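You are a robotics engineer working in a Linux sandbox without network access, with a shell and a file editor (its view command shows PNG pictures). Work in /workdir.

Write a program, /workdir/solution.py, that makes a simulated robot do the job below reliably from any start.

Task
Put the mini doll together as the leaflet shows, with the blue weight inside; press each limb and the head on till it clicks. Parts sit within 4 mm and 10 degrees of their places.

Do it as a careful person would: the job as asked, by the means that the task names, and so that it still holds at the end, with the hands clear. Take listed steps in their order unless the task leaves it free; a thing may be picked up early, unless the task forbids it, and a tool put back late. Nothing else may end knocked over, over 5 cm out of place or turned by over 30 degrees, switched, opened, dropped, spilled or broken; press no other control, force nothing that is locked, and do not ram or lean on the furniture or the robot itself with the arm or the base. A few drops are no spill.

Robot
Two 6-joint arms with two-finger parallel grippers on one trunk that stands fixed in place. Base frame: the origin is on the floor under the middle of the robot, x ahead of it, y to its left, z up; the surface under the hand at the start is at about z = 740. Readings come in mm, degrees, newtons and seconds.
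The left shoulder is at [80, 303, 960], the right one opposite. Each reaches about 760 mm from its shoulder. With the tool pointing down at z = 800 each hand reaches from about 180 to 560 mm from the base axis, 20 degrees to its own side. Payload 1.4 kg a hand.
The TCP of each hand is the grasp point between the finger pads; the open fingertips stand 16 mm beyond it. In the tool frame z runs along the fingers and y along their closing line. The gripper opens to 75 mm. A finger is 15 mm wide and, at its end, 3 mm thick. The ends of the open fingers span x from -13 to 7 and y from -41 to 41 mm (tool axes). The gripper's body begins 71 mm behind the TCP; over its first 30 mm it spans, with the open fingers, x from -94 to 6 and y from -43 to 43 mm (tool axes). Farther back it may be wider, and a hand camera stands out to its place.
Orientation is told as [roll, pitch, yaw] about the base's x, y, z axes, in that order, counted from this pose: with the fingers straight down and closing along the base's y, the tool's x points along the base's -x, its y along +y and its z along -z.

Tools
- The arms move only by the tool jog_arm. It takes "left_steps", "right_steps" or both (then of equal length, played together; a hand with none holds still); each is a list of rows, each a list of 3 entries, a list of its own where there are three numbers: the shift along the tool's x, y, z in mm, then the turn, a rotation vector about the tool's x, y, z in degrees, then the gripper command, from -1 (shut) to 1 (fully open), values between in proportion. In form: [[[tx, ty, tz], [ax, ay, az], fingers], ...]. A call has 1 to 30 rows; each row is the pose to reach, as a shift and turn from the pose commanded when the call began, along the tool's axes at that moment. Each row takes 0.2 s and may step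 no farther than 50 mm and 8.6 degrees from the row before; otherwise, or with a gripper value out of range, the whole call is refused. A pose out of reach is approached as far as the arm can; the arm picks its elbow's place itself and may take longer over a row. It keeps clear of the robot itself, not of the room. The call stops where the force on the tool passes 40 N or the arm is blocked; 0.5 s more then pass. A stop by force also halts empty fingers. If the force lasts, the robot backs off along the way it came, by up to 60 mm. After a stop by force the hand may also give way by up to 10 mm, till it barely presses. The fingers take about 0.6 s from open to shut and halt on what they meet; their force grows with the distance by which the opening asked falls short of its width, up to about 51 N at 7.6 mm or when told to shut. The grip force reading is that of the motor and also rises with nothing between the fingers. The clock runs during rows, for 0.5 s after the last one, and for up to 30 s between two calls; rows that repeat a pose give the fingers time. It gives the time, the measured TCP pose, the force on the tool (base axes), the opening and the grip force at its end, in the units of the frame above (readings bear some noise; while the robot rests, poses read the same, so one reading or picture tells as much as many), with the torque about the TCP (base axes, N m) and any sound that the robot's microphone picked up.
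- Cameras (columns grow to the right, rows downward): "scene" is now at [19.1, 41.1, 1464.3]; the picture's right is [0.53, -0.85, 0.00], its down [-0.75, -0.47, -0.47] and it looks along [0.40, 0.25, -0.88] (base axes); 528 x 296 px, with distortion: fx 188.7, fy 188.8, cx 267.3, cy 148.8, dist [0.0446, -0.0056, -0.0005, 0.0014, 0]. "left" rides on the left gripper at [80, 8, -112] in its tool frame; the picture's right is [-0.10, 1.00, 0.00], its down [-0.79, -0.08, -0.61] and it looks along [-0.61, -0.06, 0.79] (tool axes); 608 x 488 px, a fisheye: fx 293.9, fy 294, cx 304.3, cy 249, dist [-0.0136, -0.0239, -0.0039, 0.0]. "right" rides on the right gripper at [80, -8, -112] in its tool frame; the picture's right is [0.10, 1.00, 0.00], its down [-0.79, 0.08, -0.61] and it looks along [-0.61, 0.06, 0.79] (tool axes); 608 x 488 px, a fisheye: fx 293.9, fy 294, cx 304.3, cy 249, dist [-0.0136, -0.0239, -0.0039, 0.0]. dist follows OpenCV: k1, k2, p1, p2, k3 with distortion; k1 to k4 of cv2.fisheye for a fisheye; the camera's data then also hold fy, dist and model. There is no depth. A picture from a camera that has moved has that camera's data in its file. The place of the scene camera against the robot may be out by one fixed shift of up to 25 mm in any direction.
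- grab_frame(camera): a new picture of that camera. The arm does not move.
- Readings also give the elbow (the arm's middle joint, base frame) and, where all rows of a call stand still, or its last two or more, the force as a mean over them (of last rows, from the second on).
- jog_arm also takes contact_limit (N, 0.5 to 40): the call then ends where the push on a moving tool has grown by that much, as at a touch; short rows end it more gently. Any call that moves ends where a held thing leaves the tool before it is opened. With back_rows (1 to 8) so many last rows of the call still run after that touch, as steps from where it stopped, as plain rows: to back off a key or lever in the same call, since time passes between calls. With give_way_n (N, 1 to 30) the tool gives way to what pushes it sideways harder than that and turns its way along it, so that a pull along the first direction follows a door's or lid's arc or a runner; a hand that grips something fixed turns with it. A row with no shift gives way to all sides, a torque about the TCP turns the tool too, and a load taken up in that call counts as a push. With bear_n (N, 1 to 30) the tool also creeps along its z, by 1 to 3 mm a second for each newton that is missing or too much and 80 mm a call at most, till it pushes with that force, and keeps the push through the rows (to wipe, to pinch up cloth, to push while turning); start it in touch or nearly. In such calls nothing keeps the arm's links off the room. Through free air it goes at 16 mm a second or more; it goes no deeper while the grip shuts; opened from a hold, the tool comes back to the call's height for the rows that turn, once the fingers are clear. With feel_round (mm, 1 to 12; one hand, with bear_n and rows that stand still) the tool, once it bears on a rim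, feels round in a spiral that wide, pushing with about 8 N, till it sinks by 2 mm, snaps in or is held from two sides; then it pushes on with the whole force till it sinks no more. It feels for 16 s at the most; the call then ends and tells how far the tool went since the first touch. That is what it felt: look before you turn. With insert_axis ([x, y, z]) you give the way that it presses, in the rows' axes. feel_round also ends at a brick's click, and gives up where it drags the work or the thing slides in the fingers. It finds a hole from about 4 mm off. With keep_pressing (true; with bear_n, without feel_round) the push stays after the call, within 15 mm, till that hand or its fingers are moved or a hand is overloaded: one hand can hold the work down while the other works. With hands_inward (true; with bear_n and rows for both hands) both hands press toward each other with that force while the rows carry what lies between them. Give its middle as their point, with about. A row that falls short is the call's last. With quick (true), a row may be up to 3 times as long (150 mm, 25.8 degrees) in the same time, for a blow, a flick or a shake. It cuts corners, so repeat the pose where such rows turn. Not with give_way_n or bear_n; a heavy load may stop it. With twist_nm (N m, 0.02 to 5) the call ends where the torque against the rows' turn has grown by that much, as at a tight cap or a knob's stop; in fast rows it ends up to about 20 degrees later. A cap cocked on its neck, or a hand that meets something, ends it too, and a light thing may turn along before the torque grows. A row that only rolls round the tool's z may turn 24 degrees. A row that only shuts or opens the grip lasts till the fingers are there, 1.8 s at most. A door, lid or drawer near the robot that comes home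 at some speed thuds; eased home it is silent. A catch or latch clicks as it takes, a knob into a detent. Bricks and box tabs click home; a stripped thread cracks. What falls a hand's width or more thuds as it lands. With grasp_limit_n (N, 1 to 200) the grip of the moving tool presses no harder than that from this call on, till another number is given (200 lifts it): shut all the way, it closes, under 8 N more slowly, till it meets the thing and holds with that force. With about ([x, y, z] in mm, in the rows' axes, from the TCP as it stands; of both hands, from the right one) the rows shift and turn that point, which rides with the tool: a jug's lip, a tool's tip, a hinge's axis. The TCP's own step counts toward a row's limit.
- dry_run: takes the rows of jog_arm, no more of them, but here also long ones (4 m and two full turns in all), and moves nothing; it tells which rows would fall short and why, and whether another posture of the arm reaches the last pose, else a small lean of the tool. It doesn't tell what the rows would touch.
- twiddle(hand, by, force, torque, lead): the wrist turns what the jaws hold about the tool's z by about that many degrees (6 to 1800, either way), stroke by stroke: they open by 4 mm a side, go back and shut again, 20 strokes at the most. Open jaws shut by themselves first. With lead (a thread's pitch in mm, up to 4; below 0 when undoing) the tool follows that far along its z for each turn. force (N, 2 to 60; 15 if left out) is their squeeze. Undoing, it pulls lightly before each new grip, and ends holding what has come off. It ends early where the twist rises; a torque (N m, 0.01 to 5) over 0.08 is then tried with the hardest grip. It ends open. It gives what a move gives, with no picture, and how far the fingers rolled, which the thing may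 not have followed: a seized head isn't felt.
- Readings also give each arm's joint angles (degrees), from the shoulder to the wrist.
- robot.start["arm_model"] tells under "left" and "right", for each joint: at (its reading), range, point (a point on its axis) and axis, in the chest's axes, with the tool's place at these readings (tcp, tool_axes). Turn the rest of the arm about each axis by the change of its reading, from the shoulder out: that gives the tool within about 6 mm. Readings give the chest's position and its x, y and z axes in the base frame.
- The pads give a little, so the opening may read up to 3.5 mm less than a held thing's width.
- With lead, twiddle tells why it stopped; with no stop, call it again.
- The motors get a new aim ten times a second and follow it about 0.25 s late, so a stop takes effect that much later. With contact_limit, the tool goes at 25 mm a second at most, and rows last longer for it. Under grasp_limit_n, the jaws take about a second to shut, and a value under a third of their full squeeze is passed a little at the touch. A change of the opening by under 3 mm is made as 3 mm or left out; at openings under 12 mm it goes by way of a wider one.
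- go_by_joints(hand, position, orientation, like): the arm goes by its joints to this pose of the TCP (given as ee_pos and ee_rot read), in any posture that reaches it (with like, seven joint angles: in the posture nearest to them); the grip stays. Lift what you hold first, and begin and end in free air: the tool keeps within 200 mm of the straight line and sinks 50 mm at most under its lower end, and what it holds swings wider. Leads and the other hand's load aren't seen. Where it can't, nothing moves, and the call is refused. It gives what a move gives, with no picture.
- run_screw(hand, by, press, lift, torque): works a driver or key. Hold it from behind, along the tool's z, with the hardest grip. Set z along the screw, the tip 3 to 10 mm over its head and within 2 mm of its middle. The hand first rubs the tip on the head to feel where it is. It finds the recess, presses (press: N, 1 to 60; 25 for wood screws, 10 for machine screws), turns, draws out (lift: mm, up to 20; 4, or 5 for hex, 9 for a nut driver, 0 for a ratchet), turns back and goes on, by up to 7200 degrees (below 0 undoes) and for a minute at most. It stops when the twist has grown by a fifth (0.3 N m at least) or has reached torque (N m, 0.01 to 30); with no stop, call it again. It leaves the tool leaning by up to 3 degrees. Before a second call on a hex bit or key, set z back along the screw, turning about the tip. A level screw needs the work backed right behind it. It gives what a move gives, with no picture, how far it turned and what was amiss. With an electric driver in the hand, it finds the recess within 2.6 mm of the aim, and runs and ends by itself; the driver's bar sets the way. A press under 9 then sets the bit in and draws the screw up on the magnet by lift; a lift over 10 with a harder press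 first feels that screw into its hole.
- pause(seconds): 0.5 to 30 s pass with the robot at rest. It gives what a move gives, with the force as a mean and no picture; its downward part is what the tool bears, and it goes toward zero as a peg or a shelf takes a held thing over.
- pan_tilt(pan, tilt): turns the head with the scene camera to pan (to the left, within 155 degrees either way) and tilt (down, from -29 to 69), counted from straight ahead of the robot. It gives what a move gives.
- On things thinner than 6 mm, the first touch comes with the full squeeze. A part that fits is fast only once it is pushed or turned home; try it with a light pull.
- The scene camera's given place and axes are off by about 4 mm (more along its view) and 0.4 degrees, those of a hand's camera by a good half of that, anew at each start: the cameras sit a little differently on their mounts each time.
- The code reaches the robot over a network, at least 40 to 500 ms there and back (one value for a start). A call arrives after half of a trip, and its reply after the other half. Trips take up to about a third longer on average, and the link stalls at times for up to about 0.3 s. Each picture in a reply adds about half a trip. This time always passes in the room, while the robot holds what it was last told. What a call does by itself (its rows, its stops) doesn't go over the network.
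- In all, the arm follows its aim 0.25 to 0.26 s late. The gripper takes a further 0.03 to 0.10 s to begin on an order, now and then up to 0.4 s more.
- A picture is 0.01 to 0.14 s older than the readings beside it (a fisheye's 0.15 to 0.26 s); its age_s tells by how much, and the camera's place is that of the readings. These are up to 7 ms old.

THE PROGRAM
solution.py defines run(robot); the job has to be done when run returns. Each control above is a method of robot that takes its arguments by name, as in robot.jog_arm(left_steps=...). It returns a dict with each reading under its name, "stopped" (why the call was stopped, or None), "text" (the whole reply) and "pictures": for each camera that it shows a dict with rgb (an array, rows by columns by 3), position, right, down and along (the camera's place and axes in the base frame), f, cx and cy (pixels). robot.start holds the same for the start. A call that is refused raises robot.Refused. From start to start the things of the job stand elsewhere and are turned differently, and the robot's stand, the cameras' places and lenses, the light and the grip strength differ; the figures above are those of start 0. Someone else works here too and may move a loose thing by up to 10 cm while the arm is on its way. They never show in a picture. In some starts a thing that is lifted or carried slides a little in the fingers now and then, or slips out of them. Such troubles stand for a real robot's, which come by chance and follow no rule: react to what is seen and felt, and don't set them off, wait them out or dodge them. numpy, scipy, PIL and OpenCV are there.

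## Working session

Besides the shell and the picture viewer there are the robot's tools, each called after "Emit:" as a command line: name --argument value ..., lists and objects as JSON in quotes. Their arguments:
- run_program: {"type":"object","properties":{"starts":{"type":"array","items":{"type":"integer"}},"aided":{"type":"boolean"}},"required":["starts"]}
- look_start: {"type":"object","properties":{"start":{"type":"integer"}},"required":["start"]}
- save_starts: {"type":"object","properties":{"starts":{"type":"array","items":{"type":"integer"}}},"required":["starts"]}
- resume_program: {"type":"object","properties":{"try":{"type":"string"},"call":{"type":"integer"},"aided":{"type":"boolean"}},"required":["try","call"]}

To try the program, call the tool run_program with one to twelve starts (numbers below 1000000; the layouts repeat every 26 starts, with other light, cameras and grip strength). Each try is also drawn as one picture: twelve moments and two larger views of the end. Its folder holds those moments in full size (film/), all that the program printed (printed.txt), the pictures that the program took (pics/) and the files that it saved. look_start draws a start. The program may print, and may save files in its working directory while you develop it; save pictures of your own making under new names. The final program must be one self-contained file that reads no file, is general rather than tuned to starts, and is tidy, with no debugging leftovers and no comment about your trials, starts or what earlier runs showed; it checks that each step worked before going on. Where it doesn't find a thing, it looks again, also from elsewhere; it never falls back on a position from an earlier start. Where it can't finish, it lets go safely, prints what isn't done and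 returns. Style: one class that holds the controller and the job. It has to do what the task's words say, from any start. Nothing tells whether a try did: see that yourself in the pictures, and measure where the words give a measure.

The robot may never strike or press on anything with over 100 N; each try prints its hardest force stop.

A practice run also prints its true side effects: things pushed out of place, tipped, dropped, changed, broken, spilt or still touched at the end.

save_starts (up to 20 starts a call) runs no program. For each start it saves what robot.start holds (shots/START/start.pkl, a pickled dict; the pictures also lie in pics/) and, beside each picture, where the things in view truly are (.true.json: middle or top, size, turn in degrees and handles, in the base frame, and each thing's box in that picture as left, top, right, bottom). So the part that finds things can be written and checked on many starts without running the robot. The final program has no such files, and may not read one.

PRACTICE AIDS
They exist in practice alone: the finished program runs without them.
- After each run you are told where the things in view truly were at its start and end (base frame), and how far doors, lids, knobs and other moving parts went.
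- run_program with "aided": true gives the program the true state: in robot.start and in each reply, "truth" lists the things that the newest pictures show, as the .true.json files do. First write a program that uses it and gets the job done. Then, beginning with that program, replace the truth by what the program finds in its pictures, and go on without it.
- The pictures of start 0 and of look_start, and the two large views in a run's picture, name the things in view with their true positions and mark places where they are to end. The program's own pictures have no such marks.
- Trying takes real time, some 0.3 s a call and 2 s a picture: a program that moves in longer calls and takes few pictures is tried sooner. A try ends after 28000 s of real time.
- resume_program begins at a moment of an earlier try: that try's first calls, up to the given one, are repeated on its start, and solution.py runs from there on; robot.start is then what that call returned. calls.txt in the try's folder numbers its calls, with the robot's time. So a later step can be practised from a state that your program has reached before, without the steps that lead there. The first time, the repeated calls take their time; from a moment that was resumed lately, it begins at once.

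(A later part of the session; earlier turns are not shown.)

Emit:
run_program --starts '[276,277,278,279,280,281,282,283,284,285,286,287]'

```text
start 276: the program ran to its end; ended at 1298 s after 619 calls; force stops 0; side effects: none; picture: runs/076_start276/film.png
truly, at the start (base frame, mm): mini doll torso middle [431.0, 127.0, 788.0], turned 46.0 degrees; body weight middle [495.0, 359.0, 781.0], turned -167.0 degrees; mini doll leg middle [435.0, 286.0, 758.0], turned 0.0 degrees; mini doll leg middle [457.0, -35.0, 758.0], turned 2.0 degrees; mini doll arm middle [601.0, 157.0, 750.0], turned -161.0 degrees; mini doll arm middle [581.0, -22.0, 750.0], turned -166.0 degrees; mini doll head middle [480.0, -130.0, 774.0], turned 32.0 degrees; magnetic soother middle [539.0, -234.0, 748.0], turned 139.0 degrees; pink baby t-shirt middle [533.0, -500.0, 742.0], its own corners (two of the hem, then the upper outer ends) [[366.0, -653.0, 742.0], [338.0, -385.0, 745.0], [599.0, -283.0, 743.0], [643.0, -699.0, 743.0]], the middle of its top edge [693.0, -483.0, 742.0], 100% lying open
truly, at the end (base frame, mm): mini doll torso middle [504.0, 140.0, 788.0], turned -90.0 degrees; mini doll leg middle [440.0, 171.0, 760.0], turned 77.0 degrees; mini doll leg middle [441.0, 108.0, 760.0], turned -76.0 degrees; mini doll arm middle [475.0, 186.0, 809.0], turned -166.0 degrees; mini doll arm middle [476.0, 94.0, 809.0], turned 166.0 degrees; mini doll head middle [501.0, 140.0, 862.0], turned -89.0 degrees; magnetic soother middle [460.0, 140.0, 846.0], turned 91.0 degrees; pink baby t-shirt middle [533.0, -500.0, 742.0], its own corners (two of the hem, then the upper outer ends) [[366.0, -653.0, 742.0], [338.0, -385.0, 745.0], [599.0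, -283.0, 743.0], [643.0, -699.0, 743.0]], the middle of its top edge [693.0, -483.0, 742.0], 100% lying open
 | The doll is put together.

start 277: the program ran to its end; ended at 1346 s after 669 calls; force stops 0; side effects: none; picture: runs/076_start277/film.png
truly, at the start (base frame, mm): mini doll torso middle [558.0, 302.0, 788.0], turned 166.0 degrees; body weight middle [714.0, 120.0, 781.0], turned -61.0 degrees; mini doll leg middle [459.0, 165.0, 758.0], turned 11.0 degrees; mini doll leg middle [548.0, -65.0, 758.0], turned 6.0 degrees; mini doll arm middle [536.0, 87.0, 750.0], turned -175.0 degrees; mini doll arm middle [682.0, -130.0, 750.0], turned 170.0 degrees; mini doll head middle [563.0, -190.0, 774.0], turned -154.0 degrees; magnetic soother middle [698.0, 48.0, 748.0], turned -76.0 degrees; pink baby t-shirt middle [633.0, -550.0, 742.0], its own corners (two of the hem, then the upper outer ends) [[466.0, -703.0, 742.0], [438.0, -435.0, 745.0], [699.0, -333.0, 743.0], [743.0, -749.0, 743.0]], the middle of its top edge [793.0, -533.0, 742.0], 100% lying open
truly, at the end (base frame, mm): mini doll torso middle [457.0, 78.0, 788.0], turned -92.0 degrees; mini doll leg middle [395.0, 111.0, 760.0], turned 66.0 degrees; mini doll leg middle [392.0, 49.0, 760.0], turned -73.0 degrees; mini doll arm middle [430.0, 124.0, 809.0], turned -168.0 degrees; mini doll arm middle [427.0, 33.0, 810.0], turned 164.0 degrees; mini doll head middle [454.0, 78.0, 862.0], turned -93.0 degrees; magnetic soother middle [413.0, 80.0, 846.0], turned -93.0 degrees
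 | The doll is put together.

start 278: the program ran to its end; ended at 1240 s after 719 calls; force stops 0; side effects: none; picture: runs/076_start278/film.png
truly, at the start (base frame, mm): mini doll torso middle [493.0, 92.0, 788.0], turned -149.0 degrees; body weight middle [583.0, 181.0, 781.0], turned 20.0 degrees; mini doll leg middle [450.0, 218.0, 758.0], turned -5.0 degrees; mini doll leg middle [441.0, -7.0, 758.0], turned -18.0 degrees; mini doll arm middle [565.0, 271.0, 750.0], turned -180.0 degrees; mini doll arm middle [608.0, 60.0, 750.0], turned -164.0 degrees; mini doll head middle [542.0, -188.0, 774.0], turned 99.0 degrees; magnetic soother middle [526.0, 16.0, 748.0], turned 19.0 degrees; pink baby t-shirt middle [583.0, -500.0, 742.0], its own corners (two of the hem, then the upper outer ends) [[416.0, -653.0, 742.0], [388.0, -385.0, 745.0], [649.0, -283.0, 743.0], [693.0, -699.0, 743.0]], the middle of its top edge [743.0, -483.0, 742.0], 100% lying open
truly, at the end (base frame, mm): mini doll torso middle [496.0, 120.0, 788.0], turned -102.0 degrees; mini doll leg middle [441.0, 163.0, 760.0], turned 58.0 degrees; mini doll leg middle [428.0, 102.0, 760.0], turned -81.0 degrees; mini doll arm middle [478.0, 170.0, 810.0], turned -178.0 degrees; mini doll arm middle [459.0, 81.0, 810.0], turned 154.0 degrees; mini doll head middle [493.0, 120.0, 862.0], turned -102.0 degrees; magnetic soother middle [454.0, 128.0, 846.0], turned 78.0 degrees; pink baby t-shirt middle [583.0, -500.0, 742.0], its own corners (two of the hem, then the upper outer ends) [[416.0, -653.0, 742.0], [388.0, -385.0, 745.0], [649.0, -283.0, 743.0], [693.0, -699.0, 743.0]], the middle of its top edge [743.0, -483.0, 742.0], 100% lying open
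the left hand was stopped; the head has moved | The doll is put together.

start 279: the program ran to its end; ended at 1892 s after 858 calls; force stops 0; side effects: none; picture: runs/076_start279/film.png
truly, at the start (base frame, mm): mini doll torso middle [532.0, 62.0, 788.0], turned 12.0 degrees; body weight middle [469.0, 186.0, 781.0], turned -81.0 degrees; mini doll leg middle [511.0, 240.0, 758.0], turned 17.0 degrees; mini doll leg middle [458.0, -52.0, 758.0], turned -16.0 degrees; mini doll arm middle [542.0, 175.0, 750.0], turned 173.0 degrees; mini doll arm middle [611.0, -53.0, 750.0], turned 175.0 degrees; mini doll head middle [533.0, -199.0, 774.0], turned -136.0 degrees; magnetic soother middle [446.0, 35.0, 748.0], turned -116.0 degrees; pink baby t-shirt middle [583.0, -500.0, 742.0], its own corners (two of the hem, then the upper outer ends) [[416.0, -653.0, 742.0], [388.0, -385.0, 745.0], [649.0, -283.0, 743.0], [693.0, -699.0, 743.0]], the middle of its top edge [743.0, -483.0, 742.0], 100% lying open
truly, at the end (base frame, mm): mini doll torso middle [489.0, 179.0, 788.0], turned -91.0 degrees; mini doll leg middle [426.0, 149.0, 760.0], turned -74.0 degrees; mini doll leg middle [427.0, 212.0, 760.0], turned 80.0 degrees; mini doll arm middle [462.0, 225.0, 809.0], turned -168.0 degrees; mini doll arm middle [460.0, 134.0, 809.0], turned 165.0 degrees; mini doll head middle [486.0, 179.0, 862.0], turned -91.0 degrees; magnetic soother middle [446.0, 180.0, 846.0], turned -91.0 degrees; pink baby t-shirt middle [583.0, -500.0, 742.0], its own corners (two of the hem, then the upper outer ends) [[416.0, -653.0, 742.0], [388.0, -385.0, 745.0], [649.0, -283.0, 743.0], [693.0, -699.0, 743.0]], the middle of its top edge [743.0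, -483.0, 742.0], 100% lying open
the left arm has slid in the fingers; the left arm has slid in the fingers; no room to set the left arm down | The doll is put together.

start 280: the program ran to its end; ended at 1062 s after 616 calls; force stops 0; side effects: none; picture: runs/076_start280/film.png
truly, at the start (base frame, mm): mini doll torso middle [395.0, 266.0, 788.0], turned 44.0 degrees; body weight middle [527.0, 280.0, 781.0], turned 125.0 degrees; mini doll leg middle [557.0, 83.0, 758.0], turned 1.0 degrees; mini doll leg middle [450.0, -42.0, 758.0], turned 27.0 degrees; mini doll arm middle [566.0, 161.0, 750.0], turned -169.0 degrees; mini doll arm middle [527.0, -122.0, 750.0], turned -173.0 degrees; mini doll head middle [557.0, 9.0, 774.0], turned 97.0 degrees; magnetic soother middle [340.0, -84.0, 748.0], turned -150.0 degrees; pink baby t-shirt middle [533.0, -550.0, 742.0], its own corners (two of the hem, then the upper outer ends) [[366.0, -703.0, 742.0], [338.0, -435.0, 745.0], [599.0, -333.0, 743.0], [643.0, -749.0, 743.0]], the middle of its top edge [693.0, -533.0, 742.0], 100% lying open
truly, at the end (base frame, mm): mini doll torso middle [471.0, -9.0, 788.0], turned -101.0 degrees; mini doll leg middle [415.0, 34.0, 760.0], turned -144.0 degrees; mini doll leg middle [404.0, -28.0, 760.0], turned -80.0 degrees; mini doll arm middle [452.0, 42.0, 809.0], turned -177.0 degrees; mini doll arm middle [435.0, -49.0, 809.0], turned 155.0 degrees; mini doll head middle [469.0, -8.0, 862.0], turned -100.0 degrees; magnetic soother middle [429.0, -1.0, 846.0], turned -103.0 degrees; pink baby t-shirt middle [533.0, -550.0, 742.0], its own corners (two of the hem, then the upper outer ends) [[366.0, -703.0, 742.0], [338.0,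 -435.0, 745.0], [599.0, -333.0, 743.0], [643.0, -749.0, 743.0]], the middle of its top edge [693.0, -533.0, 742.0], 100% lying open
 | The doll is put together.

start 281: the program ran to its end; ended at 1189 s after 704 calls; force stops 0; side effects: none; picture: runs/076_start281/film.png
truly, at the start (base frame, mm): mini doll torso middle [506.0, 93.0, 788.0], turned -83.0 degrees; body weight middle [469.0, -14.0, 781.0], turned 50.0 degrees; mini doll leg middle [542.0, 250.0, 758.0], turned 23.0 degrees; mini doll leg middle [621.0, -151.0, 758.0], turned 6.0 degrees; mini doll arm middle [697.0, 154.0, 750.0], turned 170.0 degrees; mini doll arm middle [666.0, -6.0, 750.0], turned 172.0 degrees; mini doll head middle [548.0, -301.0, 774.0], turned -120.0 degrees; magnetic soother middle [590.0, 63.0, 748.0], turned -84.0 degrees; pink baby t-shirt middle [634.0, -550.0, 742.0], its own corners (two of the hem, then the upper outer ends) [[467.0, -703.0, 742.0], [438.0, -435.0, 745.0], [699.0, -332.0, 743.0], [743.0, -748.0, 743.0]], the middle of its top edge [793.0, -533.0, 742.0], 100% lying open
truly, at the end (base frame, mm): mini doll torso middle [537.0, 130.0, 788.0], turned -84.0 degrees; mini doll leg middle [471.0, 154.0, 760.0], turned 79.0 degrees; mini doll leg middle [478.0, 92.0, 760.0], turned -65.0 degrees; mini doll arm middle [504.0, 173.0, 810.0], turned -160.0 degrees; mini doll arm middle [515.0, 82.0, 810.0], turned 173.0 degrees; mini doll head middle [535.0, 130.0, 862.0], turned -84.0 degrees; magnetic soother middle [494.0, 126.0, 846.0], turned 96.0 degrees
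no room to set the left arm down | The doll is put together.

start 282: the program ran to its end; ended at 1509 s after 785 calls; force stops 0; side effects: none; picture: runs/076_start282/film.png
truly, at the start (base frame, mm): mini doll torso middle [519.0, -201.0, 788.0], turned -172.0 degrees; body weight middle [686.0, 263.0, 781.0], turned -9.0 degrees; mini doll leg middle [464.0, 210.0, 758.0], turned 37.0 degrees; mini doll leg middle [586.0, -11.0, 758.0], turned 12.0 degrees; mini doll arm middle [562.0, 233.0, 750.0], turned -149.0 degrees; mini doll arm middle [626.0, -76.0, 750.0], turned -172.0 degrees; mini doll head middle [564.0, 75.0, 774.0], turned 115.0 degrees
truly, at the end (base frame, mm): mini doll torso middle [484.0, 153.0, 788.0], turned -85.0 degrees; mini doll leg middle [419.0, 179.0, 760.0], turned 77.0 degrees; mini doll leg middle [424.0, 117.0, 760.0], turned 131.0 degrees; mini doll arm middle [452.0, 197.0, 810.0], turned -161.0 degrees; mini doll arm middle [459.0, 105.0, 810.0], turned 171.0 degrees; mini doll head middle [481.0, 153.0, 862.0], turned -85.0 degrees; magnetic soother middle [441.0, 150.0, 846.0], turned -85.0 degrees; pink baby t-shirt middle [583.0, -550.0, 742.0], its own corners (two of the hem, then the upper outer ends) [[416.0, -703.0, 742.0], [388.0, -435.0, 745.0], [649.0, -333.0, 743.0], [693.0, -749.0, 743.0]], the middle of its top edge [743.0, -533.0, 742.0], 100% lying open
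the right arm slipped out; the soother has moved | The doll is put together.

start 283: the program ran to its end; ended at 1763 s after 829 calls; force stops 0; side effects: none; picture: runs/076_start283/film.png
truly, at the start (base frame, mm): mini doll torso middle [470.0, 26.0, 788.0], turned -37.0 degrees; body weight middle [120.0, 460.0, 781.0], turned 69.0 degrees; mini doll leg middle [277.0, 365.0, 758.0], turned 66.0 degrees; mini doll leg middle [314.0, 286.0, 758.0], turned 75.0 degrees; mini doll arm middle [262.0, 483.0, 750.0], turned -159.0 degrees; mini doll arm middle [412.0, 332.0, 750.0], turned -126.0 degrees; mini doll head middle [551.0, 206.0, 774.0], turned 68.0 degrees; magnetic soother middle [341.0, 157.0, 748.0], turned -150.0 degrees; leaflet middle [461.0, 559.0, 873.0], turned -55.0 degrees
truly, at the end (base frame, mm): mini doll torso middle [475.0, 27.0, 788.0], turned -66.0 degrees; mini doll leg middle [430.0, -27.0, 760.0], turned -44.0 degrees; mini doll leg middle [404.0, 30.0, 760.0], turned -89.0 degrees; mini doll arm middle [430.0, 57.0, 809.0], turned -142.0 degrees; mini doll arm middle [468.0, -26.0, 810.0], turned -170.0 degrees; mini doll head middle [472.0, 26.0, 862.0], turned -66.0 degrees; magnetic soother middle [435.0, 10.0, 846.0], turned 114.0 degrees; leaflet middle [461.0, 559.0, 873.0], turned -55.0 degrees
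the weight slipped out; the leg has slid in the fingers; the right arm has slid in the fingers | The doll is put together.

start 284: the program ran to its end; ended at 1039 s after 635 calls; force stops 0; side effects: none; picture: runs/076_start284/film.png
truly, at the start (base frame, mm): mini doll torso middle [467.0, 152.0, 788.0], turned 142.0 degrees; body weight middle [395.0, 305.0, 781.0], turned 37.0 degrees; mini doll leg middle [470.0, 241.0, 758.0], turned 7.0 degrees; mini doll leg middle [507.0, -59.0, 758.0], turned 11.0 degrees; mini doll arm middle [583.0, 308.0, 750.0], turned -146.0 degrees; mini doll arm middle [487.0, 19.0, 750.0], turned 169.0 degrees; mini doll head middle [594.0, 211.0, 774.0], turned -48.0 degrees; magnetic soother middle [621.0, 91.0, 748.0], turned -9.0 degrees
truly, at the end (base frame, mm): mini doll torso middle [542.0, 125.0, 788.0], turned -101.0 degrees; mini doll leg middle [487.0, 168.0, 760.0], turned 61.0 degrees; mini doll leg middle [474.0, 107.0, 760.0], turned 111.0 degrees; mini doll arm middle [523.0, 176.0, 809.0], turned -177.0 degrees; mini doll arm middle [506.0, 86.0, 810.0], turned 155.0 degrees; mini doll head middle [539.0, 126.0, 862.0], turned -101.0 degrees; magnetic soother middle [500.0, 134.0, 846.0], turned 79.0 degrees; pink baby t-shirt middle [583.0, -450.0, 742.0], its own corners (two of the hem, then the upper outer ends) [[416.0, -603.0, 742.0], [388.0, -335.0, 745.0], [649.0, -233.0, 743.0], [693.0, -649.0, 743.0]], the middle of its top edge [743.0, -433.0, 742.0], 100% lying open
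 | The doll is put together.

start 285: the program ran to its end; ended at 1091 s after 558 calls; force stops 0; side effects: none; picture: runs/076_start285/film.png
truly, at the start (base frame, mm): mini doll torso middle [462.0, -209.0, 788.0], turned 71.0 degrees; body weight middle [406.0, 365.0, 781.0], turned 61.0 degrees; mini doll leg middle [591.0, 328.0, 758.0], turned 10.0 degrees; mini doll leg middle [420.0, -18.0, 758.0], turned -28.0 degrees; mini doll arm middle [622.0, 200.0, 750.0], turned -144.0 degrees; mini doll arm middle [562.0, -33.0, 750.0], turned 147.0 degrees; mini doll head middle [527.0, 106.0, 774.0], turned -84.0 degrees; magnetic soother middle [416.0, 268.0, 748.0], turned -78.0 degrees
truly, at the end (base frame, mm): mini doll torso middle [507.0, -171.0, 788.0], turned -88.0 degrees; mini doll leg middle [443.0, -142.0, 760.0], turned 74.0 degrees; mini doll leg middle [445.0, -205.0, 760.0], turned 124.0 degrees; mini doll arm middle [477.0, -126.0, 810.0], turned -164.0 degrees; mini doll arm middle [481.0, -218.0, 810.0], turned 168.0 degrees; mini doll head middle [504.0, -171.0, 862.0], turned -88.0 degrees; magnetic soother middle [464.0, -172.0, 846.0], turned -88.0 degrees; pink baby t-shirt middle [583.0, -500.0, 742.0], its own corners (two of the hem, then the upper outer ends) [[416.0, -653.0, 742.0], [388.0, -385.0, 745.0], [649.0, -283.0, 743.0], [693.0, -699.0, 743.0]], the middle of its top edge [743.0, -483.0, 742.0], 100% lying open
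 | The doll is put together.

start 286: the program ran to its end; ended at 1169 s after 615 calls; force stops 0; side effects: none; picture: runs/076_start286/film.png
truly, at the start (base frame, mm): mini doll torso middle [356.0, 137.0, 788.0], turned 31.0 degrees; body weight middle [318.0, 423.0, 781.0], turned 127.0 degrees; mini doll leg middle [373.0, 279.0, 758.0], turned -21.0 degrees; mini doll leg middle [387.0, -19.0, 758.0], turned 19.0 degrees; mini doll arm middle [528.0, 319.0, 750.0], turned -172.0 degrees; mini doll arm middle [573.0, 56.0, 750.0], turned -159.0 degrees; mini doll head middle [477.0, 162.0, 774.0], turned -143.0 degrees; magnetic soother middle [275.0, 152.0, 748.0], turned -89.0 degrees
truly, at the end (base frame, mm): mini doll torso middle [537.0, -118.0, 788.0], turned -77.0 degrees; mini doll leg middle [469.0, -102.0, 760.0], turned 88.0 degrees; mini doll leg middle [483.0, -163.0, 760.0], turned 158.0 degrees; mini doll arm middle [499.0, -80.0, 809.0], turned -153.0 degrees; mini doll arm middle [521.0, -169.0, 810.0], turned 180.0 degrees; mini doll head middle [535.0, -119.0, 862.0], turned -77.0 degrees; magnetic soother middle [495.0, -128.0, 846.0], turned -77.0 degrees; pink baby t-shirt middle [483.0, -450.0, 742.0], its own corners (two of the hem, then the upper outer ends) [[316.0, -603.0, 742.0], [288.0, -335.0, 745.0], [549.0, -233.0, 743.0], [593.0, -649.0, 743.0]], the middle of its top edge [643.0, -433.0, 742.0], 100% lying open
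 | The doll is put together.

start 287: the program ran to its end; ended at 1070 s after 620 calls; force stops 0; side effects: none; picture: runs/076_start287/film.png
truly, at the start (base frame, mm): mini doll torso middle [461.0, 117.0, 788.0], turned 145.0 degrees; body weight middle [426.0, 59.0, 781.0], turned 68.0 degrees; mini doll leg middle [330.0, 115.0, 758.0], turned 80.0 degrees; mini doll leg middle [597.0, -57.0, 758.0], turned 70.0 degrees; mini doll arm middle [459.0, 244.0, 750.0], turned -102.0 degrees; mini doll arm middle [511.0, 25.0, 750.0], turned -137.0 degrees; mini doll head middle [654.0, -128.0, 774.0], turned -146.0 degrees; magnetic soother middle [606.0, 50.0, 748.0], turned 26.0 degrees; leaflet middle [707.0, 320.0, 873.0], turned -51.0 degrees
truly, at the end (base frame, mm): mini doll torso middle [472.0, 134.0, 788.0], turned -86.0 degrees; mini doll leg middle [411.0, 97.0, 760.0], turned -72.0 degrees; mini doll leg middle [406.0, 160.0, 760.0], turned -109.0 degrees; mini doll arm middle [440.0, 177.0, 809.0], turned -162.0 degrees; mini doll arm middle [447.0, 86.0, 810.0], turned 171.0 degrees; mini doll head middle [469.0, 133.0, 862.0], turned -85.0 degrees; magnetic soother middle [429.0, 130.0, 846.0], turned 95.0 degrees
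the left arm has moved | The doll is put together.
```

```bash
cd /workdir; cat build.sh; ./build.sh; python3 dev/lint.py; awk 'length>120' solution.py | wc -l; python3 -c "import solution; print('ok')"; wc solution.py; diff old/solution_run073.py solution.py
```

```text
#!/bin/sh
cd /workdir/src; cat [a-w]_*.py "$@" > ../solution.py
once: ['__init__']
true_joints unused {'self'}
body unused {'self'}
home unused {'self'}
undefined set()
self? set()
no doc: ['torso_shape', 'leg_shape', 'arm_shape', 'head_shape', 'build_models', '__init__']
0
ok
  2457  16512 133199 solution.py
125a126
> SIGHT = np.linspace((80, 0, -112, 0), (0, 0, 9, 0), 14)    # balls along the camera's line of sight to the fingers
1608a1610,1611
>         if load and not done:
>             self.rest()
1814,1815c1817,1818
<         rated = [self.assess(hand, self.where(part) @ grasps.tools, self.width(part.kind), self.family(part))
<                  for hand in self.hands]
---
>         tools = self.where(part) @ grasps.tools
>         rated = [self.assess(hand, tools, self.width(part.kind), self.family(part)) for hand in self.hands]
1817c1820,1821
<         grasps.cost = cost + grasps.cost
---
>         hidden = self.gaps(moved_balls(tools, SIGHT), self.family(part))[1].min(1) < -3
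>         grasps.cost = cost + grasps.cost + 3 * hidden
2177a2182,2185
>     def last_gap(self, plan):
>         """How far out of its seat a part is let go: the weight drops the last bit, the more the lower it is held."""
>         return (RELEASE + np.clip((plan.grasp @ plan.part.pose)[2, 3], 0, 8)) * (plan.part is self.weight)
> 
2181c2189
<         lane = np.array([self.aimed(plan, gap) for gap in (RELEASE * (part is self.weight), job.entry + RUN_UP)])
---
>         lane = np.array([self.aimed(plan, gap) for gap in (self.last_gap(plan), job.entry + RUN_UP)])
2319c2327
<             self.slide(hand, self.aimed(plan, RELEASE), step=4, learn=False)
---
>             self.slide(hand, self.aimed(plan, self.last_gap(plan)), step=4, learn=False)
```

```bash
cd /workdir; grep -n "print(\|open(\|truth\|imwrite\|pickle\|np.save\|np.load\|^import\|^from\|^class\|^def run\|sleep" solution.py; grep -n -i "start [0-9]\|trial\|earlier run\|debug\|TODO" solution.py; sed -n 1,60p solution.py; tail -150 solution.py
```

```text
6:from types import SimpleNamespace
8:import cv2
9:import numpy as np
10:from scipy import ndimage
11:from scipy.interpolate import PchipInterpolator
12:from scipy.spatial import ConvexHull
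19:class Record(SimpleNamespace):
973:class Setback(Exception):
977:class DollMaker:
1978:        self.restage(part, np.vstack([keep_free, lanes, moved_balls(site, self.footprint())]), 0.5)
1980:    def footprint(self, rank=np.inf):
1986:        doll = self.footprint(min(job.rank for job in self.jobs if job.kind == part.kind) - (part.kind not in LIMBS))
1995:        feet = moved_balls(sites, self.footprint())
2449:                print("Setback:", setback)
2453:        print("Not fitted: " + ", ".join(job.kind for job in self.jobs) if self.jobs else "The doll is put together.")
2456:def run(robot):
1450:                trial = np.zeros(6)
1451:                trial[used] = np.linalg.lstsq(moves[:, used], miss, rcond=1e-3)[0]
1452:                cost = norm(miss - moves @ trial) ** 2 + 0.25 * scatter[used].sum()
1454:                    best, step = cost, trial
"""Puts the mini doll together: weight, legs, arms, head and soother.

Millimetres, degrees and newtons throughout. A pose is a 4 x 4 matrix, a twist
is a shift followed by a rotation vector.
"""
from types import SimpleNamespace

import cv2
import numpy as np
from scipy import ndimage
from scipy.interpolate import PchipInterpolator
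from scipy.spatial import ConvexHull

RAD = np.pi / 180
TABLE = 740.0
UP = np.array([0.0, 0.0, 1.0])


class Record(SimpleNamespace):
    """Plain data that equals only itself."""
    __eq__, __ne__, __hash__ = object.__eq__, object.__ne__, object.__hash__


# ------------------------------------------------------------------ geometry

def norm(v):
    return np.linalg.norm(v, axis=-1)


def unit(v):
    return np.asarray(v, float) / (norm(v)[..., None] + 1e-12)


def wrap(angle):
    return (angle + 180) % 360 - 180


def azimuth(v):
    return np.arctan2(v[..., 1], v[..., 0]) / RAD


def turn(axis, angle):
    """Pose(s) of a rotation about the x (0), y (1) or z (2) axis."""
    angle = np.asarray(angle, float) * RAD
    i, j = (axis + 1) % 3, (axis + 2) % 3
    m = np.zeros(angle.shape + (4, 4))
    m[..., axis, axis] = m[..., 3, 3] = 1
    m[..., i, i] = m[..., j, j] = np.cos(angle)
    m[..., j, i] = np.sin(angle)
    m[..., i, j] = -np.sin(angle)
    return m


def shift(*p):
    """Pose(s) of a shift, given as one vector or as x, y, z."""
    p = np.asarray(p[0], float) if len(p) == 1 else np.stack(np.broadcast_arrays(*p), -1)
    m = np.zeros(p.shape[:-1] + (4, 4)) + np.eye(4)
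    m[..., :3, 3] = p
    return m


    def assemble(self, plan):
        """Takes the part, brings it to its seat, makes it fast and lets go."""
        hand, part, job = plan.hand, plan.part, plan.job
        plan.holder, plan.watchers, part.firm = None, [hand], True
        self.pick(hand, part, plan.grasp)
        self.travel(hand, raised(self.aimed(plan, job.entry + RUN_UP), 50 - 35 * job.out[2]))
        shows = self.inspect(hand, part)
        self.find_in_place(hand, self.torso)
        self.check_grasp(plan, 0 if shows else -np.inf)
        self.check(hand, self.slide(hand, raised(self.aimed(plan, job.entry + RUN_UP), 12 - 12 * job.out[2]), step=8))
        if part is self.soother:
            self.hold(plan)
        else:
            self.observe(plan)
            self.watch(plan, 2)
        hand.way_out, self.clicked = self.where(self.torso)[:3, :3] @ job.out * (job.entry + 20), False
        self.engage(plan)
        if part is self.weight:
            self.slide(hand, self.aimed(plan, self.last_gap(plan)), step=4, learn=False)
        elif not self.clicked:
            self.check(hand, self.set_grip(hand, 0, 10 if part is self.soother else FIRM))
            self.watch(plan, 0.5)
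            if job.kind in LIMBS:
                self.hold(plan)
            self.press(plan)
        self.leave(plan)

    def undo(self, plan):
        """The part is not at its place after all, so its job is to be done again."""
        self.forget(plan.part)
        self.done.remove(plan)
        self.jobs = sorted(self.jobs + [plan.job], key=lambda job: job.rank)

    def leave(self, plan):
        """Lets go of the part and of the doll, and checks that the part stays at its place."""
        hand, part, light = plan.hand, plan.part, plan.part is self.soother
        self.assume(part, self.torso, plan.seat, 1, 3)
        self.jobs.remove(plan.job)
        self.done.append(plan)
        self.shaken = True
        if light:
            self.withdraw(plan.holder)
            self.park(plan.holder)
        self.release(hand, part)
        seen = part.fit.good
        self.withdraw(hand, 25 * light)
        self.look(hand, self.torso, part)
        if plan.holder and not light:
            self.park(hand)
            self.release(plan.holder, self.torso)
            self.withdraw(plan.holder)
        if not (seen or self.seated(plan)):
            self.undo(plan)
            raise Setback("the %s is not at its place" % part.kind)

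    # ---------------------------------------------------------- the whole job

    def recover(self):
        """After a setback: draws a part back from its seat, lets go of whatever is not carried, and rises."""
        self.rest()
        for hand in sorted(self.hands, key=lambda h: not self.held(h)):
            hand.failures.append(self.where(hand))
            if self.held(hand) and hand.opening < 3:
                self.forget(self.held(hand))
            if hand.asked == 0 and not self.held(hand):
                self.play([(hand, np.linspace(backward(hand.name, hand.command), hand.q, 5))])
                self.set_grip(hand, hand.wide)
            if hand.way_out is not None:
                self.slide(hand, shift(hand.way_out) @ self.where(hand), step=4)
            if self.held(hand):
                self.set_grip(hand, 0, self.gentle(self.held(hand)))
            if self.where(hand)[2, 3] < TABLE + 2 * HOVER:
                self.withdraw(hand)
            if hand.adrift:
                self.anchor(hand, np.clip(hand.q, JOINT_LOW + 2, JOINT_HIGH - 2))
            hand.way_out = None
        if self.torso.pose is not None and not self.torso.parent:
            self.loosen(self.torso, 2, 4)

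    def review(self):
        """Looks whether all that shows on the doll is still at its place; what isn't is to be done again."""
        for plan in self.done[::-1]:
            hidden = plan.part is self.weight and self.head.parent is self.torso
            if not (hidden or self.seated(plan)):
                self.undo(plan)
        self.shaken = False

    def step(self):
        """Does the next thing that is to be done."""
        if self.clutter is None:
            self.survey()
        elif self.missing():
            if not self.search(*self.missing()):
                self.setbacks += 4
                raise Setback("not found: " + ", ".join(part.kind for part in self.missing()))
        elif self.unsure():
            self.confirm(self.unsure()[0])
        elif self.shaken and self.where(self.torso)[2, 2] > 0.95 and not self.carried():
            self.review()
        else:
            plan = self.prepare()
            if plan:
                self.assemble(plan)
                self.setbacks, self.shaken = 0, not self.jobs
                for part in self.parts:
                    part.moves = 0
                for hand in self.hands:
                    hand.failures = []

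    def let_go(self, part):
        """Lowers a held part where it is, as far as there is room, and opens the fingers."""
        hand = part.parent
        tools = raised(self.where(hand), -np.arange(0, 300, 3))
        free = np.cumprod(self.clearance(hand, self.joints_for(hand, tools)) > -1).sum()
        self.slide(hand, tools[max(free - 1, 0)], step=4, learn=False)
        self.set_grip(hand, hand.wide)
        self.forget(part)
        self.withdraw(hand)

    def finish(self):
        """Sets down what is still held and takes both hands clear."""
        for attempt in range(5):
            try:
                if self.carried():
                    (self.restage if attempt < 3 else self.let_go)(self.carried())
                if not self.carried():
                    for hand in sorted(self.hands, key=lambda h: -self.where(h)[2, 3]):
                        self.park(hand)
                    return
            except self.troubles:
                self.recover()

    def run(self):
        """Works till all is fitted and checked, or till one job has had too many setbacks."""
        for _ in range(200):
            if self.setbacks > 22 or not (self.jobs or self.shaken):
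                break
            try:
                self.step()
            except self.troubles as setback:
                print("Setback:", setback)
                self.setbacks += 1
                self.recover()
        self.finish()
        print("Not fitted: " + ", ".join(job.kind for job in self.jobs) if self.jobs else "The doll is put together.")


def run(robot):
    DollMaker(robot).run()
```

Emit:
run_program --starts '[288,289,290,291,292,293,294,295,296,297,298,299]'

```text
start 288: the program ran to its end; ended at 1337 s after 670 calls; force stops 0; side effects: none; picture: runs/077_start288/film.png
truly, at the start (base frame, mm): mini doll torso middle [526.0, 49.0, 788.0], turned 124.0 degrees; body weight middle [664.0, 341.0, 781.0], turned -163.0 degrees; mini doll leg middle [545.0, 288.0, 758.0], turned 10.0 degrees; mini doll leg middle [515.0, -74.0, 758.0], turned 2.0 degrees; mini doll arm middle [631.0, 152.0, 750.0], turned -179.0 degrees; mini doll arm middle [620.0, -111.0, 750.0], turned -172.0 degrees; mini doll head middle [510.0, -201.0, 774.0], turned 9.0 degrees; magnetic soother middle [411.0, 132.0, 748.0], turned 30.0 degrees; pink baby t-shirt middle [584.0, -550.0, 742.0], its own corners (two of the hem, then the upper outer ends) [[417.0, -703.0, 742.0], [388.0, -435.0, 745.0], [649.0, -332.0, 743.0], [693.0, -748.0, 743.0]], the middle of its top edge [743.0, -533.0, 742.0], 100% lying open
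truly, at the end (base frame, mm): mini doll torso middle [504.0, 21.0, 788.0], turned -84.0 degrees; mini doll leg middle [438.0, 45.0, 760.0], turned -109.0 degrees; mini doll leg middle [445.0, -17.0, 760.0], turned 123.0 degrees; mini doll arm middle [471.0, 64.0, 810.0], turned -160.0 degrees; mini doll arm middle [481.0, -28.0, 810.0], turned 172.0 degrees; mini doll head middle [501.0, 21.0, 862.0], turned -83.0 degrees; magnetic soother middle [461.0, 16.0, 846.0], turned -83.0 degrees; pink baby t-shirt middle [584.0, -550.0, 742.0], its own corners (two of the hem, then the upper outer ends) [[417.0, -703.0, 742.0], [388.0, -435.0, 745.0], [649.0, -332.0, 743.0], [693.0, -748.0, 743.0]], the middle of its top edge [743.0, -533.0, 742.0], 100% lying open
The doll is put together.

start 289: the program ran to its end; ended at 1582 s after 849 calls; force stops 0; side effects: none; picture: runs/077_start289/film.png
truly, at the start (base frame, mm): mini doll torso middle [467.0, 197.0, 788.0], turned -101.0 degrees; body weight middle [239.0, 188.0, 781.0], turned -147.0 degrees; mini doll leg middle [301.0, 143.0, 758.0], turned 9.0 degrees; mini doll leg middle [267.0, -153.0, 758.0], turned 36.0 degrees; mini doll arm middle [372.0, 1.0, 750.0], turned -176.0 degrees; mini doll arm middle [441.0, -109.0, 750.0], turned 179.0 degrees; mini doll head middle [383.0, -374.0, 774.0], turned -130.0 degrees; magnetic soother middle [274.0, -285.0, 748.0], turned 61.0 degrees; pink baby t-shirt middle [433.0, -650.0, 742.0], its own corners (two of the hem, then the upper outer ends) [[266.0, -803.0, 742.0], [238.0, -535.0, 745.0], [499.0, -433.0, 743.0], [542.0, -849.0, 743.0]], the middle of its top edge [593.0, -633.0, 742.0], 100% lying open; leaflet middle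 [652.0, 34.0, 873.0], turned -100.0 degrees
truly, at the end (base frame, mm): mini doll torso middle [471.0, 158.0, 788.0], turned -63.0 degrees; mini doll leg middle [429.0, 101.0, 760.0], turned -139.0 degrees; mini doll leg middle [400.0, 157.0, 760.0], turned 99.0 degrees; mini doll arm middle [424.0, 186.0, 809.0], turned -139.0 degrees; mini doll arm middle [467.0, 104.0, 810.0], turned -166.0 degrees; mini doll head middle [468.0, 157.0, 862.0], turned -63.0 degrees; magnetic soother middle [432.0, 139.0, 846.0], turned -63.0 degrees; pink baby t-shirt middle [433.0, -650.0, 742.0], its own corners (two of the hem, then the upper outer ends) [[266.0, -803.0, 742.0], [238.0, -535.0, 745.0], [499.0, -433.0, 743.0], [542.0, -849.0, 743.0]], the middle of its top edge [593.0, -633.0, 742.0], 100% lying open
Setback: the leg has moved
The doll is put together.

start 290: the program ran to its end; ended at 1242 s after 794 calls; force stops 0; side effects: none; picture: runs/077_start290/film.png
truly, at the start (base frame, mm): mini doll torso middle [396.0, 417.0, 788.0], turned 50.0 degrees; body weight middle [649.0, 274.0, 781.0], turned 123.0 degrees; mini doll leg middle [377.0, 256.0, 758.0], turned 36.0 degrees; mini doll leg middle [425.0, -18.0, 758.0], turned 35.0 degrees; mini doll arm middle [517.0, 341.0, 750.0], turned -176.0 degrees; mini doll arm middle [632.0, 107.0, 750.0], turned 159.0 degrees; mini doll head middle [517.0, 125.0, 774.0], turned 57.0 degrees; magnetic soother middle [583.0, 31.0, 748.0], turned 74.0 degrees; pink baby t-shirt middle [533.0, -450.0, 742.0], its own corners (two of the hem, then the upper outer ends) [[366.0, -603.0, 742.0], [338.0, -335.0, 745.0], [599.0, -233.0, 743.0], [643.0, -649.0, 743.0]], the middle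 of its top edge [693.0, -433.0, 742.0], 100% lying open
truly, at the end (base frame, mm): mini doll torso middle [497.0, -113.0, 788.0], turned -90.0 degrees; mini doll leg middle [434.0, -145.0, 760.0], turned -78.0 degrees; mini doll leg middle [434.0, -82.0, 760.0], turned -134.0 degrees; mini doll arm middle [468.0, -68.0, 809.0], turned -166.0 degrees; mini doll arm middle [469.0, -159.0, 810.0], turned 166.0 degrees; mini doll head middle [494.0, -113.0, 862.0], turned -92.0 degrees; magnetic soother middle [454.0, -112.0, 846.0], turned -92.0 degrees; pink baby t-shirt middle [533.0, -450.0, 742.0], its own corners (two of the hem, then the upper outer ends) [[366.0, -603.0, 742.0], [338.0, -335.0, 745.0], [599.0, -233.0, 743.0], [643.0, -649.0, 743.0]], the middle of its top edge [693.0, -433.0, 742.0], 100% lying open
Setback: no room to set the left arm down
The doll is put together.

start 291: the program ran to its end; ended at 1280 s after 644 calls; force stops 0; side effects: none; picture: runs/077_start291/film.png
truly, at the start (base frame, mm): mini doll torso middle [438.0, 81.0, 788.0], turned 97.0 degrees; body weight middle [536.0, 220.0, 781.0], turned 90.0 degrees; mini doll leg middle [306.0, 114.0, 758.0], turned 82.0 degrees; mini doll leg middle [467.0, -34.0, 758.0], turned 24.0 degrees; mini doll arm middle [360.0, 236.0, 750.0], turned -128.0 degrees; mini doll arm middle [650.0, 68.0, 750.0], turned -170.0 degrees; mini doll head middle [705.0, -42.0, 774.0], turned 91.0 degrees; magnetic soother middle [655.0, -134.0, 748.0], turned -170.0 degrees; leaflet middle [741.0, 252.0, 873.0], turned -48.0 degrees
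truly, at the end (base frame, mm): mini doll torso middle [476.0, 77.0, 788.0], turned -94.0 degrees; mini doll leg middle [411.0, 50.0, 760.0], turned -110.0 degrees; mini doll leg middle [415.0, 113.0, 760.0], turned 79.0 degrees; mini doll arm middle [451.0, 125.0, 809.0], turned -170.0 degrees; mini doll arm middle [445.0, 34.0, 809.0], turned 162.0 degrees; mini doll head middle [473.0, 78.0, 862.0], turned -94.0 degrees; magnetic soother middle [433.0, 80.0, 846.0], turned 86.0 degrees
Setback: no room to set the left arm down
Setback: the soother is not where it was
The doll is put together.

start 292: the program ran to its end; ended at 1080 s after 622 calls; force stops 0; side effects: none; picture: runs/077_start292/film.png
truly, at the start (base frame, mm): mini doll torso middle [329.0, 128.0, 788.0], turned -139.0 degrees; body weight middle [442.0, 182.0, 781.0], turned 114.0 degrees; mini doll leg middle [433.0, 126.0, 758.0], turned -11.0 degrees; mini doll leg middle [321.0, 38.0, 758.0], turned -23.0 degrees; mini doll arm middle [577.0, 182.0, 750.0], turned -153.0 degrees; mini doll arm middle [562.0, -45.0, 750.0], turned 148.0 degrees; mini doll head middle [493.0, -136.0, 774.0], turned -100.0 degrees; magnetic soother middle [499.0, 34.0, 748.0], turned 77.0 degrees
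truly, at the end (base frame, mm): mini doll torso middle [460.0, -37.0, 788.0], turned -88.0 degrees; mini doll leg middle [398.0, -70.0, 760.0], turned 170.0 degrees; mini doll leg middle [396.0, -7.0, 760.0], turned 85.0 degrees; mini doll arm middle [430.0, 8.0, 809.0], turned -164.0 degrees; mini doll arm middle [433.0, -84.0, 810.0], turned 168.0 degrees; mini doll head middle [457.0, -37.0, 862.0], turned -87.0 degrees; magnetic soother middle [417.0, -39.0, 846.0], turned 104.0 degrees; pink baby t-shirt middle [484.0, -500.0, 742.0], its own corners (two of the hem, then the upper outer ends) [[317.0, -653.0, 742.0], [288.0, -385.0, 745.0], [549.0, -282.0, 743.0], [593.0, -698.0, 743.0]], the middle of its top edge [643.0, -483.0, 742.0], 100% lying open
Setback: the torso has moved
The doll is put together.

start 293: the program ran to its end; ended at 1086 s after 701 calls; force stops 0; side effects: none; picture: runs/077_start293/film.png
truly, at the start (base frame, mm): mini doll torso middle [534.0, 263.0, 788.0], turned 5.0 degrees; body weight middle [709.0, 36.0, 781.0], turned -56.0 degrees; mini doll leg middle [474.0, 166.0, 758.0], turned -1.0 degrees; mini doll leg middle [496.0, -18.0, 758.0], turned -1.0 degrees; mini doll arm middle [630.0, 239.0, 750.0], turned 154.0 degrees; mini doll arm middle [700.0, -58.0, 750.0], turned -148.0 degrees; mini doll head middle [681.0, -245.0, 774.0], turned -63.0 degrees; magnetic soother middle [608.0, -69.0, 748.0], turned 106.0 degrees; pink baby t-shirt middle [633.0, -550.0, 742.0], its own corners (two of the hem, then the upper outer ends) [[466.0, -703.0, 742.0], [438.0, -435.0, 745.0], [699.0, -333.0, 743.0], [743.0, -749.0, 743.0]], the middle of its top edge [793.0, -533.0, 742.0], 100%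 lying open
truly, at the end (base frame, mm): mini doll torso middle [535.0, 66.0, 788.0], turned -87.0 degrees; mini doll leg middle [471.0, 95.0, 760.0], turned 76.0 degrees; mini doll leg middle [474.0, 32.0, 760.0], turned 135.0 degrees; mini doll arm middle [505.0, 111.0, 809.0], turned -163.0 degrees; mini doll arm middle [509.0, 19.0, 810.0], turned 169.0 degrees; mini doll head middle [532.0, 66.0, 862.0], turned -88.0 degrees; magnetic soother middle [492.0, 65.0, 846.0], turned -88.0 degrees
The doll is put together.

start 294: the program ran to its end; ended at 1077 s after 673 calls; force stops 0; side effects: none; picture: runs/077_start294/film.png
truly, at the start (base frame, mm): mini doll torso middle [381.0, 165.0, 788.0], turned 102.0 degrees; body weight middle [510.0, 328.0, 781.0], turned 147.0 degrees; mini doll leg middle [485.0, 267.0, 758.0], turned 17.0 degrees; mini doll leg middle [504.0, 48.0, 758.0], turned -4.0 degrees; mini doll arm middle [603.0, 143.0, 750.0], turned -167.0 degrees; mini doll arm middle [632.0, 32.0, 750.0], turned 161.0 degrees; mini doll head middle [645.0, -178.0, 774.0], turned -25.0 degrees; magnetic soother middle [421.0, 62.0, 748.0], turned -82.0 degrees
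truly, at the end (base frame, mm): mini doll torso middle [488.0, 172.0, 788.0], turned -98.0 degrees; mini doll leg middle [431.0, 213.0, 760.0], turned -122.0 degrees; mini doll leg middle [421.0, 150.0, 760.0], turned 119.0 degrees; mini doll arm middle [467.0, 222.0, 809.0], turned -175.0 degrees; mini doll arm middle [454.0, 131.0, 809.0], turned 158.0 degrees; mini doll head middle [486.0, 173.0, 862.0], turned -99.0 degrees; magnetic soother middle [446.0, 179.0, 846.0], turned -99.0 degrees; pink baby t-shirt middle [583.0, -500.0, 742.0], its own corners (two of the hem, then the upper outer ends) [[416.0, -653.0, 742.0], [388.0, -385.0, 745.0], [649.0, -283.0, 743.0], [693.0, -699.0, 743.0]], the middle of its top edge [743.0, -483.0, 742.0], 100% lying open
The doll is put together.

start 295: the program ran to its end; ended at 2284 s after 1272 calls; force stops 0; side effects: none; picture: runs/077_start295/film.png
truly, at the start (base frame, mm): mini doll torso middle [519.0, -178.0, 788.0], turned -174.0 degrees; body weight middle [483.0, -23.0, 781.0], turned 114.0 degrees; mini doll leg middle [531.0, 257.0, 758.0], turned 31.0 degrees; mini doll leg middle [616.0, -183.0, 758.0], turned 41.0 degrees; mini doll arm middle [539.0, 170.0, 750.0], turned -145.0 degrees; mini doll arm middle [626.0, -83.0, 750.0], turned -168.0 degrees; mini doll head middle [600.0, -282.0, 774.0], turned -57.0 degrees; magnetic soother middle [631.0, 80.0, 748.0], turned -54.0 degrees
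truly, at the end (base frame, mm): mini doll torso middle [529.0, -146.0, 788.0], turned -77.0 degrees; mini doll leg middle [461.0, -129.0, 760.0], turned 89.0 degrees; mini doll leg middle [475.0, -191.0, 760.0], turned -67.0 degrees; mini doll arm middle [491.0, -107.0, 809.0], turned -153.0 degrees; mini doll arm middle [512.0, -197.0, 809.0], turned 179.0 degrees; mini doll head middle [526.0, -146.0, 862.0], turned -77.0 degrees; magnetic soother middle [487.0, -155.0, 846.0], turned -76.0 degrees
Setback: the left arm slipped out
Setback: the left arm has slid in the fingers
Setback: the left arm has slid in the fingers
Setback: the left arm has slid in the fingers
The doll is put together.

start 296: the program ran to its end; ended at 1063 s after 654 calls; force stops 0; side effects: none; picture: runs/077_start296/film.png
truly, at the start (base frame, mm): mini doll torso middle [464.0, 153.0, 788.0], turned -141.0 degrees; body weight middle [543.0, 154.0, 781.0], turned -44.0 degrees; mini doll leg middle [435.0, 289.0, 758.0], turned 23.0 degrees; mini doll leg middle [455.0, -4.0, 758.0], turned 14.0 degrees; mini doll arm middle [668.0, 327.0, 750.0], turned -144.0 degrees; mini doll arm middle [552.0, 3.0, 750.0], turned 165.0 degrees; mini doll head middle [646.0, 204.0, 774.0], turned 57.0 degrees; pink baby t-shirt middle [583.0, -450.0, 742.0], its own corners (two of the hem, then the upper outer ends) [[416.0, -603.0, 742.0], [388.0, -335.0, 745.0], [649.0, -233.0, 743.0], [693.0, -649.0, 743.0]], the middle of its top edge [743.0, -433.0, 742.0], 100% lying open
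truly, at the end (base frame, mm): mini doll torso middle [479.0, 204.0, 788.0], turned -88.0 degrees; mini doll leg middle [415.0, 234.0, 760.0], turned 70.0 degrees; mini doll leg middle [417.0, 171.0, 760.0], turned -67.0 degrees; mini doll arm middle [450.0, 249.0, 809.0], turned -164.0 degrees; mini doll arm middle [452.0, 158.0, 810.0], turned 168.0 degrees; mini doll head middle [477.0, 204.0, 862.0], turned -87.0 degrees; magnetic soother middle [436.0, 202.0, 846.0], turned 93.0 degrees; pink baby t-shirt middle [583.0, -450.0, 742.0], its own corners (two of the hem, then the upper outer ends) [[416.0, -603.0, 742.0], [388.0, -335.0, 745.0], [649.0, -233.0, 743.0], [693.0, -649.0, 743.0]], the middle of its top edge [743.0, -433.0, 742.0], 100% lying open
The doll is put together.

start 297: the program ran to its end; ended at 1049 s after 629 calls; force stops 0; side effects: none; picture: runs/077_start297/film.png
truly, at the start (base frame, mm): mini doll torso middle [414.0, 358.0, 788.0], turned 106.0 degrees; body weight middle [448.0, 94.0, 781.0], turned -175.0 degrees; mini doll leg middle [540.0, 321.0, 758.0], turned -21.0 degrees; mini doll leg middle [381.0, -40.0, 758.0], turned 43.0 degrees; mini doll arm middle [476.0, 163.0, 750.0], turned -156.0 degrees; mini doll arm middle [615.0, 56.0, 750.0], turned -167.0 degrees; mini doll head middle [553.0, -160.0, 774.0], turned -105.0 degrees; magnetic soother middle [350.0, 114.0, 748.0], turned 76.0 degrees
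truly, at the end (base frame, mm): mini doll torso middle [476.0, 19.0, 788.0], turned -107.0 degrees; mini doll leg middle [425.0, 68.0, 760.0], turned 63.0 degrees; mini doll leg middle [407.0, 8.0, 760.0], turned 96.0 degrees; mini doll arm middle [463.0, 71.0, 810.0], turned 177.0 degrees; mini doll arm middle [436.0, -16.0, 810.0], turned 149.0 degrees; mini doll head middle [473.0, 20.0, 862.0], turned -107.0 degrees; magnetic soother middle [435.0, 32.0, 846.0], turned -107.0 degrees; pink baby t-shirt middle [533.0, -500.0, 742.0], its own corners (two of the hem, then the upper outer ends) [[366.0, -653.0, 742.0], [338.0, -385.0, 745.0], [599.0, -283.0, 743.0], [643.0, -699.0, 743.0]], the middle of its top edge [693.0, -483.0, 742.0], 100% lying open
The doll is put together.

start 298: the program ran to its end; ended at 1001 s after 613 calls; force stops 0; side effects: none; picture: runs/077_start298/film.png
truly, at the start (base frame, mm): mini doll torso middle [450.0, 279.0, 788.0], turned -101.0 degrees; body weight middle [478.0, -22.0, 781.0], turned -18.0 degrees; mini doll leg middle [348.0, 205.0, 758.0], turned 23.0 degrees; mini doll leg middle [364.0, -175.0, 758.0], turned 20.0 degrees; mini doll arm middle [557.0, 176.0, 750.0], turned -168.0 degrees; mini doll arm middle [516.0, -90.0, 750.0], turned -155.0 degrees; mini doll head middle [534.0, 52.0, 774.0], turned -144.0 degrees; magnetic soother middle [336.0, 82.0, 748.0], turned -171.0 degrees; pink baby t-shirt middle [433.0, -550.0, 742.0], its own corners (two of the hem, then the upper outer ends) [[266.0, -703.0, 742.0], [238.0, -435.0, 745.0], [499.0, -333.0, 743.0], [543.0, -749.0, 743.0]], the middle of its top edge [593.0, -533.0, 742.0], 100% lying open
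truly, at the end (base frame, mm): mini doll torso middle [480.0, 163.0, 788.0], turned -100.0 degrees; mini doll leg middle [424.0, 206.0, 760.0], turned 64.0 degrees; mini doll leg middle [413.0, 144.0, 760.0], turned -80.0 degrees; mini doll arm middle [461.0, 214.0, 809.0], turned -176.0 degrees; mini doll arm middle [444.0, 123.0, 810.0], turned 156.0 degrees; mini doll head middle [477.0, 164.0, 862.0], turned -100.0 degrees; magnetic soother middle [438.0, 171.0, 846.0], turned 80.0 degrees; pink baby t-shirt middle [433.0, -550.0, 742.0], its own corners (two of the hem, then the upper outer ends) [[266.0, -703.0, 742.0], [238.0, -435.0, 745.0], [499.0, -333.0, 743.0], [543.0, -749.0, 743.0]], the middle of its top edge [593.0, -533.0, 742.0], 100% lying open
The doll is put together.

start 299: the program ran to its end; ended at 1419 s after 750 calls; force stops 0; side effects: none; picture: runs/077_start299/film.png
truly, at the start (base frame, mm): mini doll torso middle [491.0, 185.0, 788.0], turned 13.0 degrees; body weight middle [683.0, -13.0, 781.0], turned 3.0 degrees; mini doll leg middle [511.0, 100.0, 758.0], turned -18.0 degrees; mini doll leg middle [472.0, -202.0, 758.0], turned 7.0 degrees; mini doll arm middle [627.0, 139.0, 750.0], turned 150.0 degrees; mini doll arm middle [666.0, -172.0, 750.0], turned -169.0 degrees; mini doll head middle [676.0, -291.0, 774.0], turned 17.0 degrees; magnetic soother middle [686.0, -74.0, 748.0], turned -96.0 degrees
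truly, at the end (base frame, mm): mini doll torso middle [540.0, -30.0, 788.0], turned -88.0 degrees; mini doll leg middle [476.0, -1.0, 760.0], turned 72.0 degrees; mini doll leg middle [478.0, -64.0, 760.0], turned -69.0 degrees; mini doll arm middle [510.0, 15.0, 809.0], turned -164.0 degrees; mini doll arm middle [513.0, -77.0, 810.0], turned 168.0 degrees; mini doll head middle [537.0, -30.0, 862.0], turned -87.0 degrees; magnetic soother middle [496.0, -32.0, 846.0], turned -87.0 degrees
Setback: the head has moved
The doll is put together.
```

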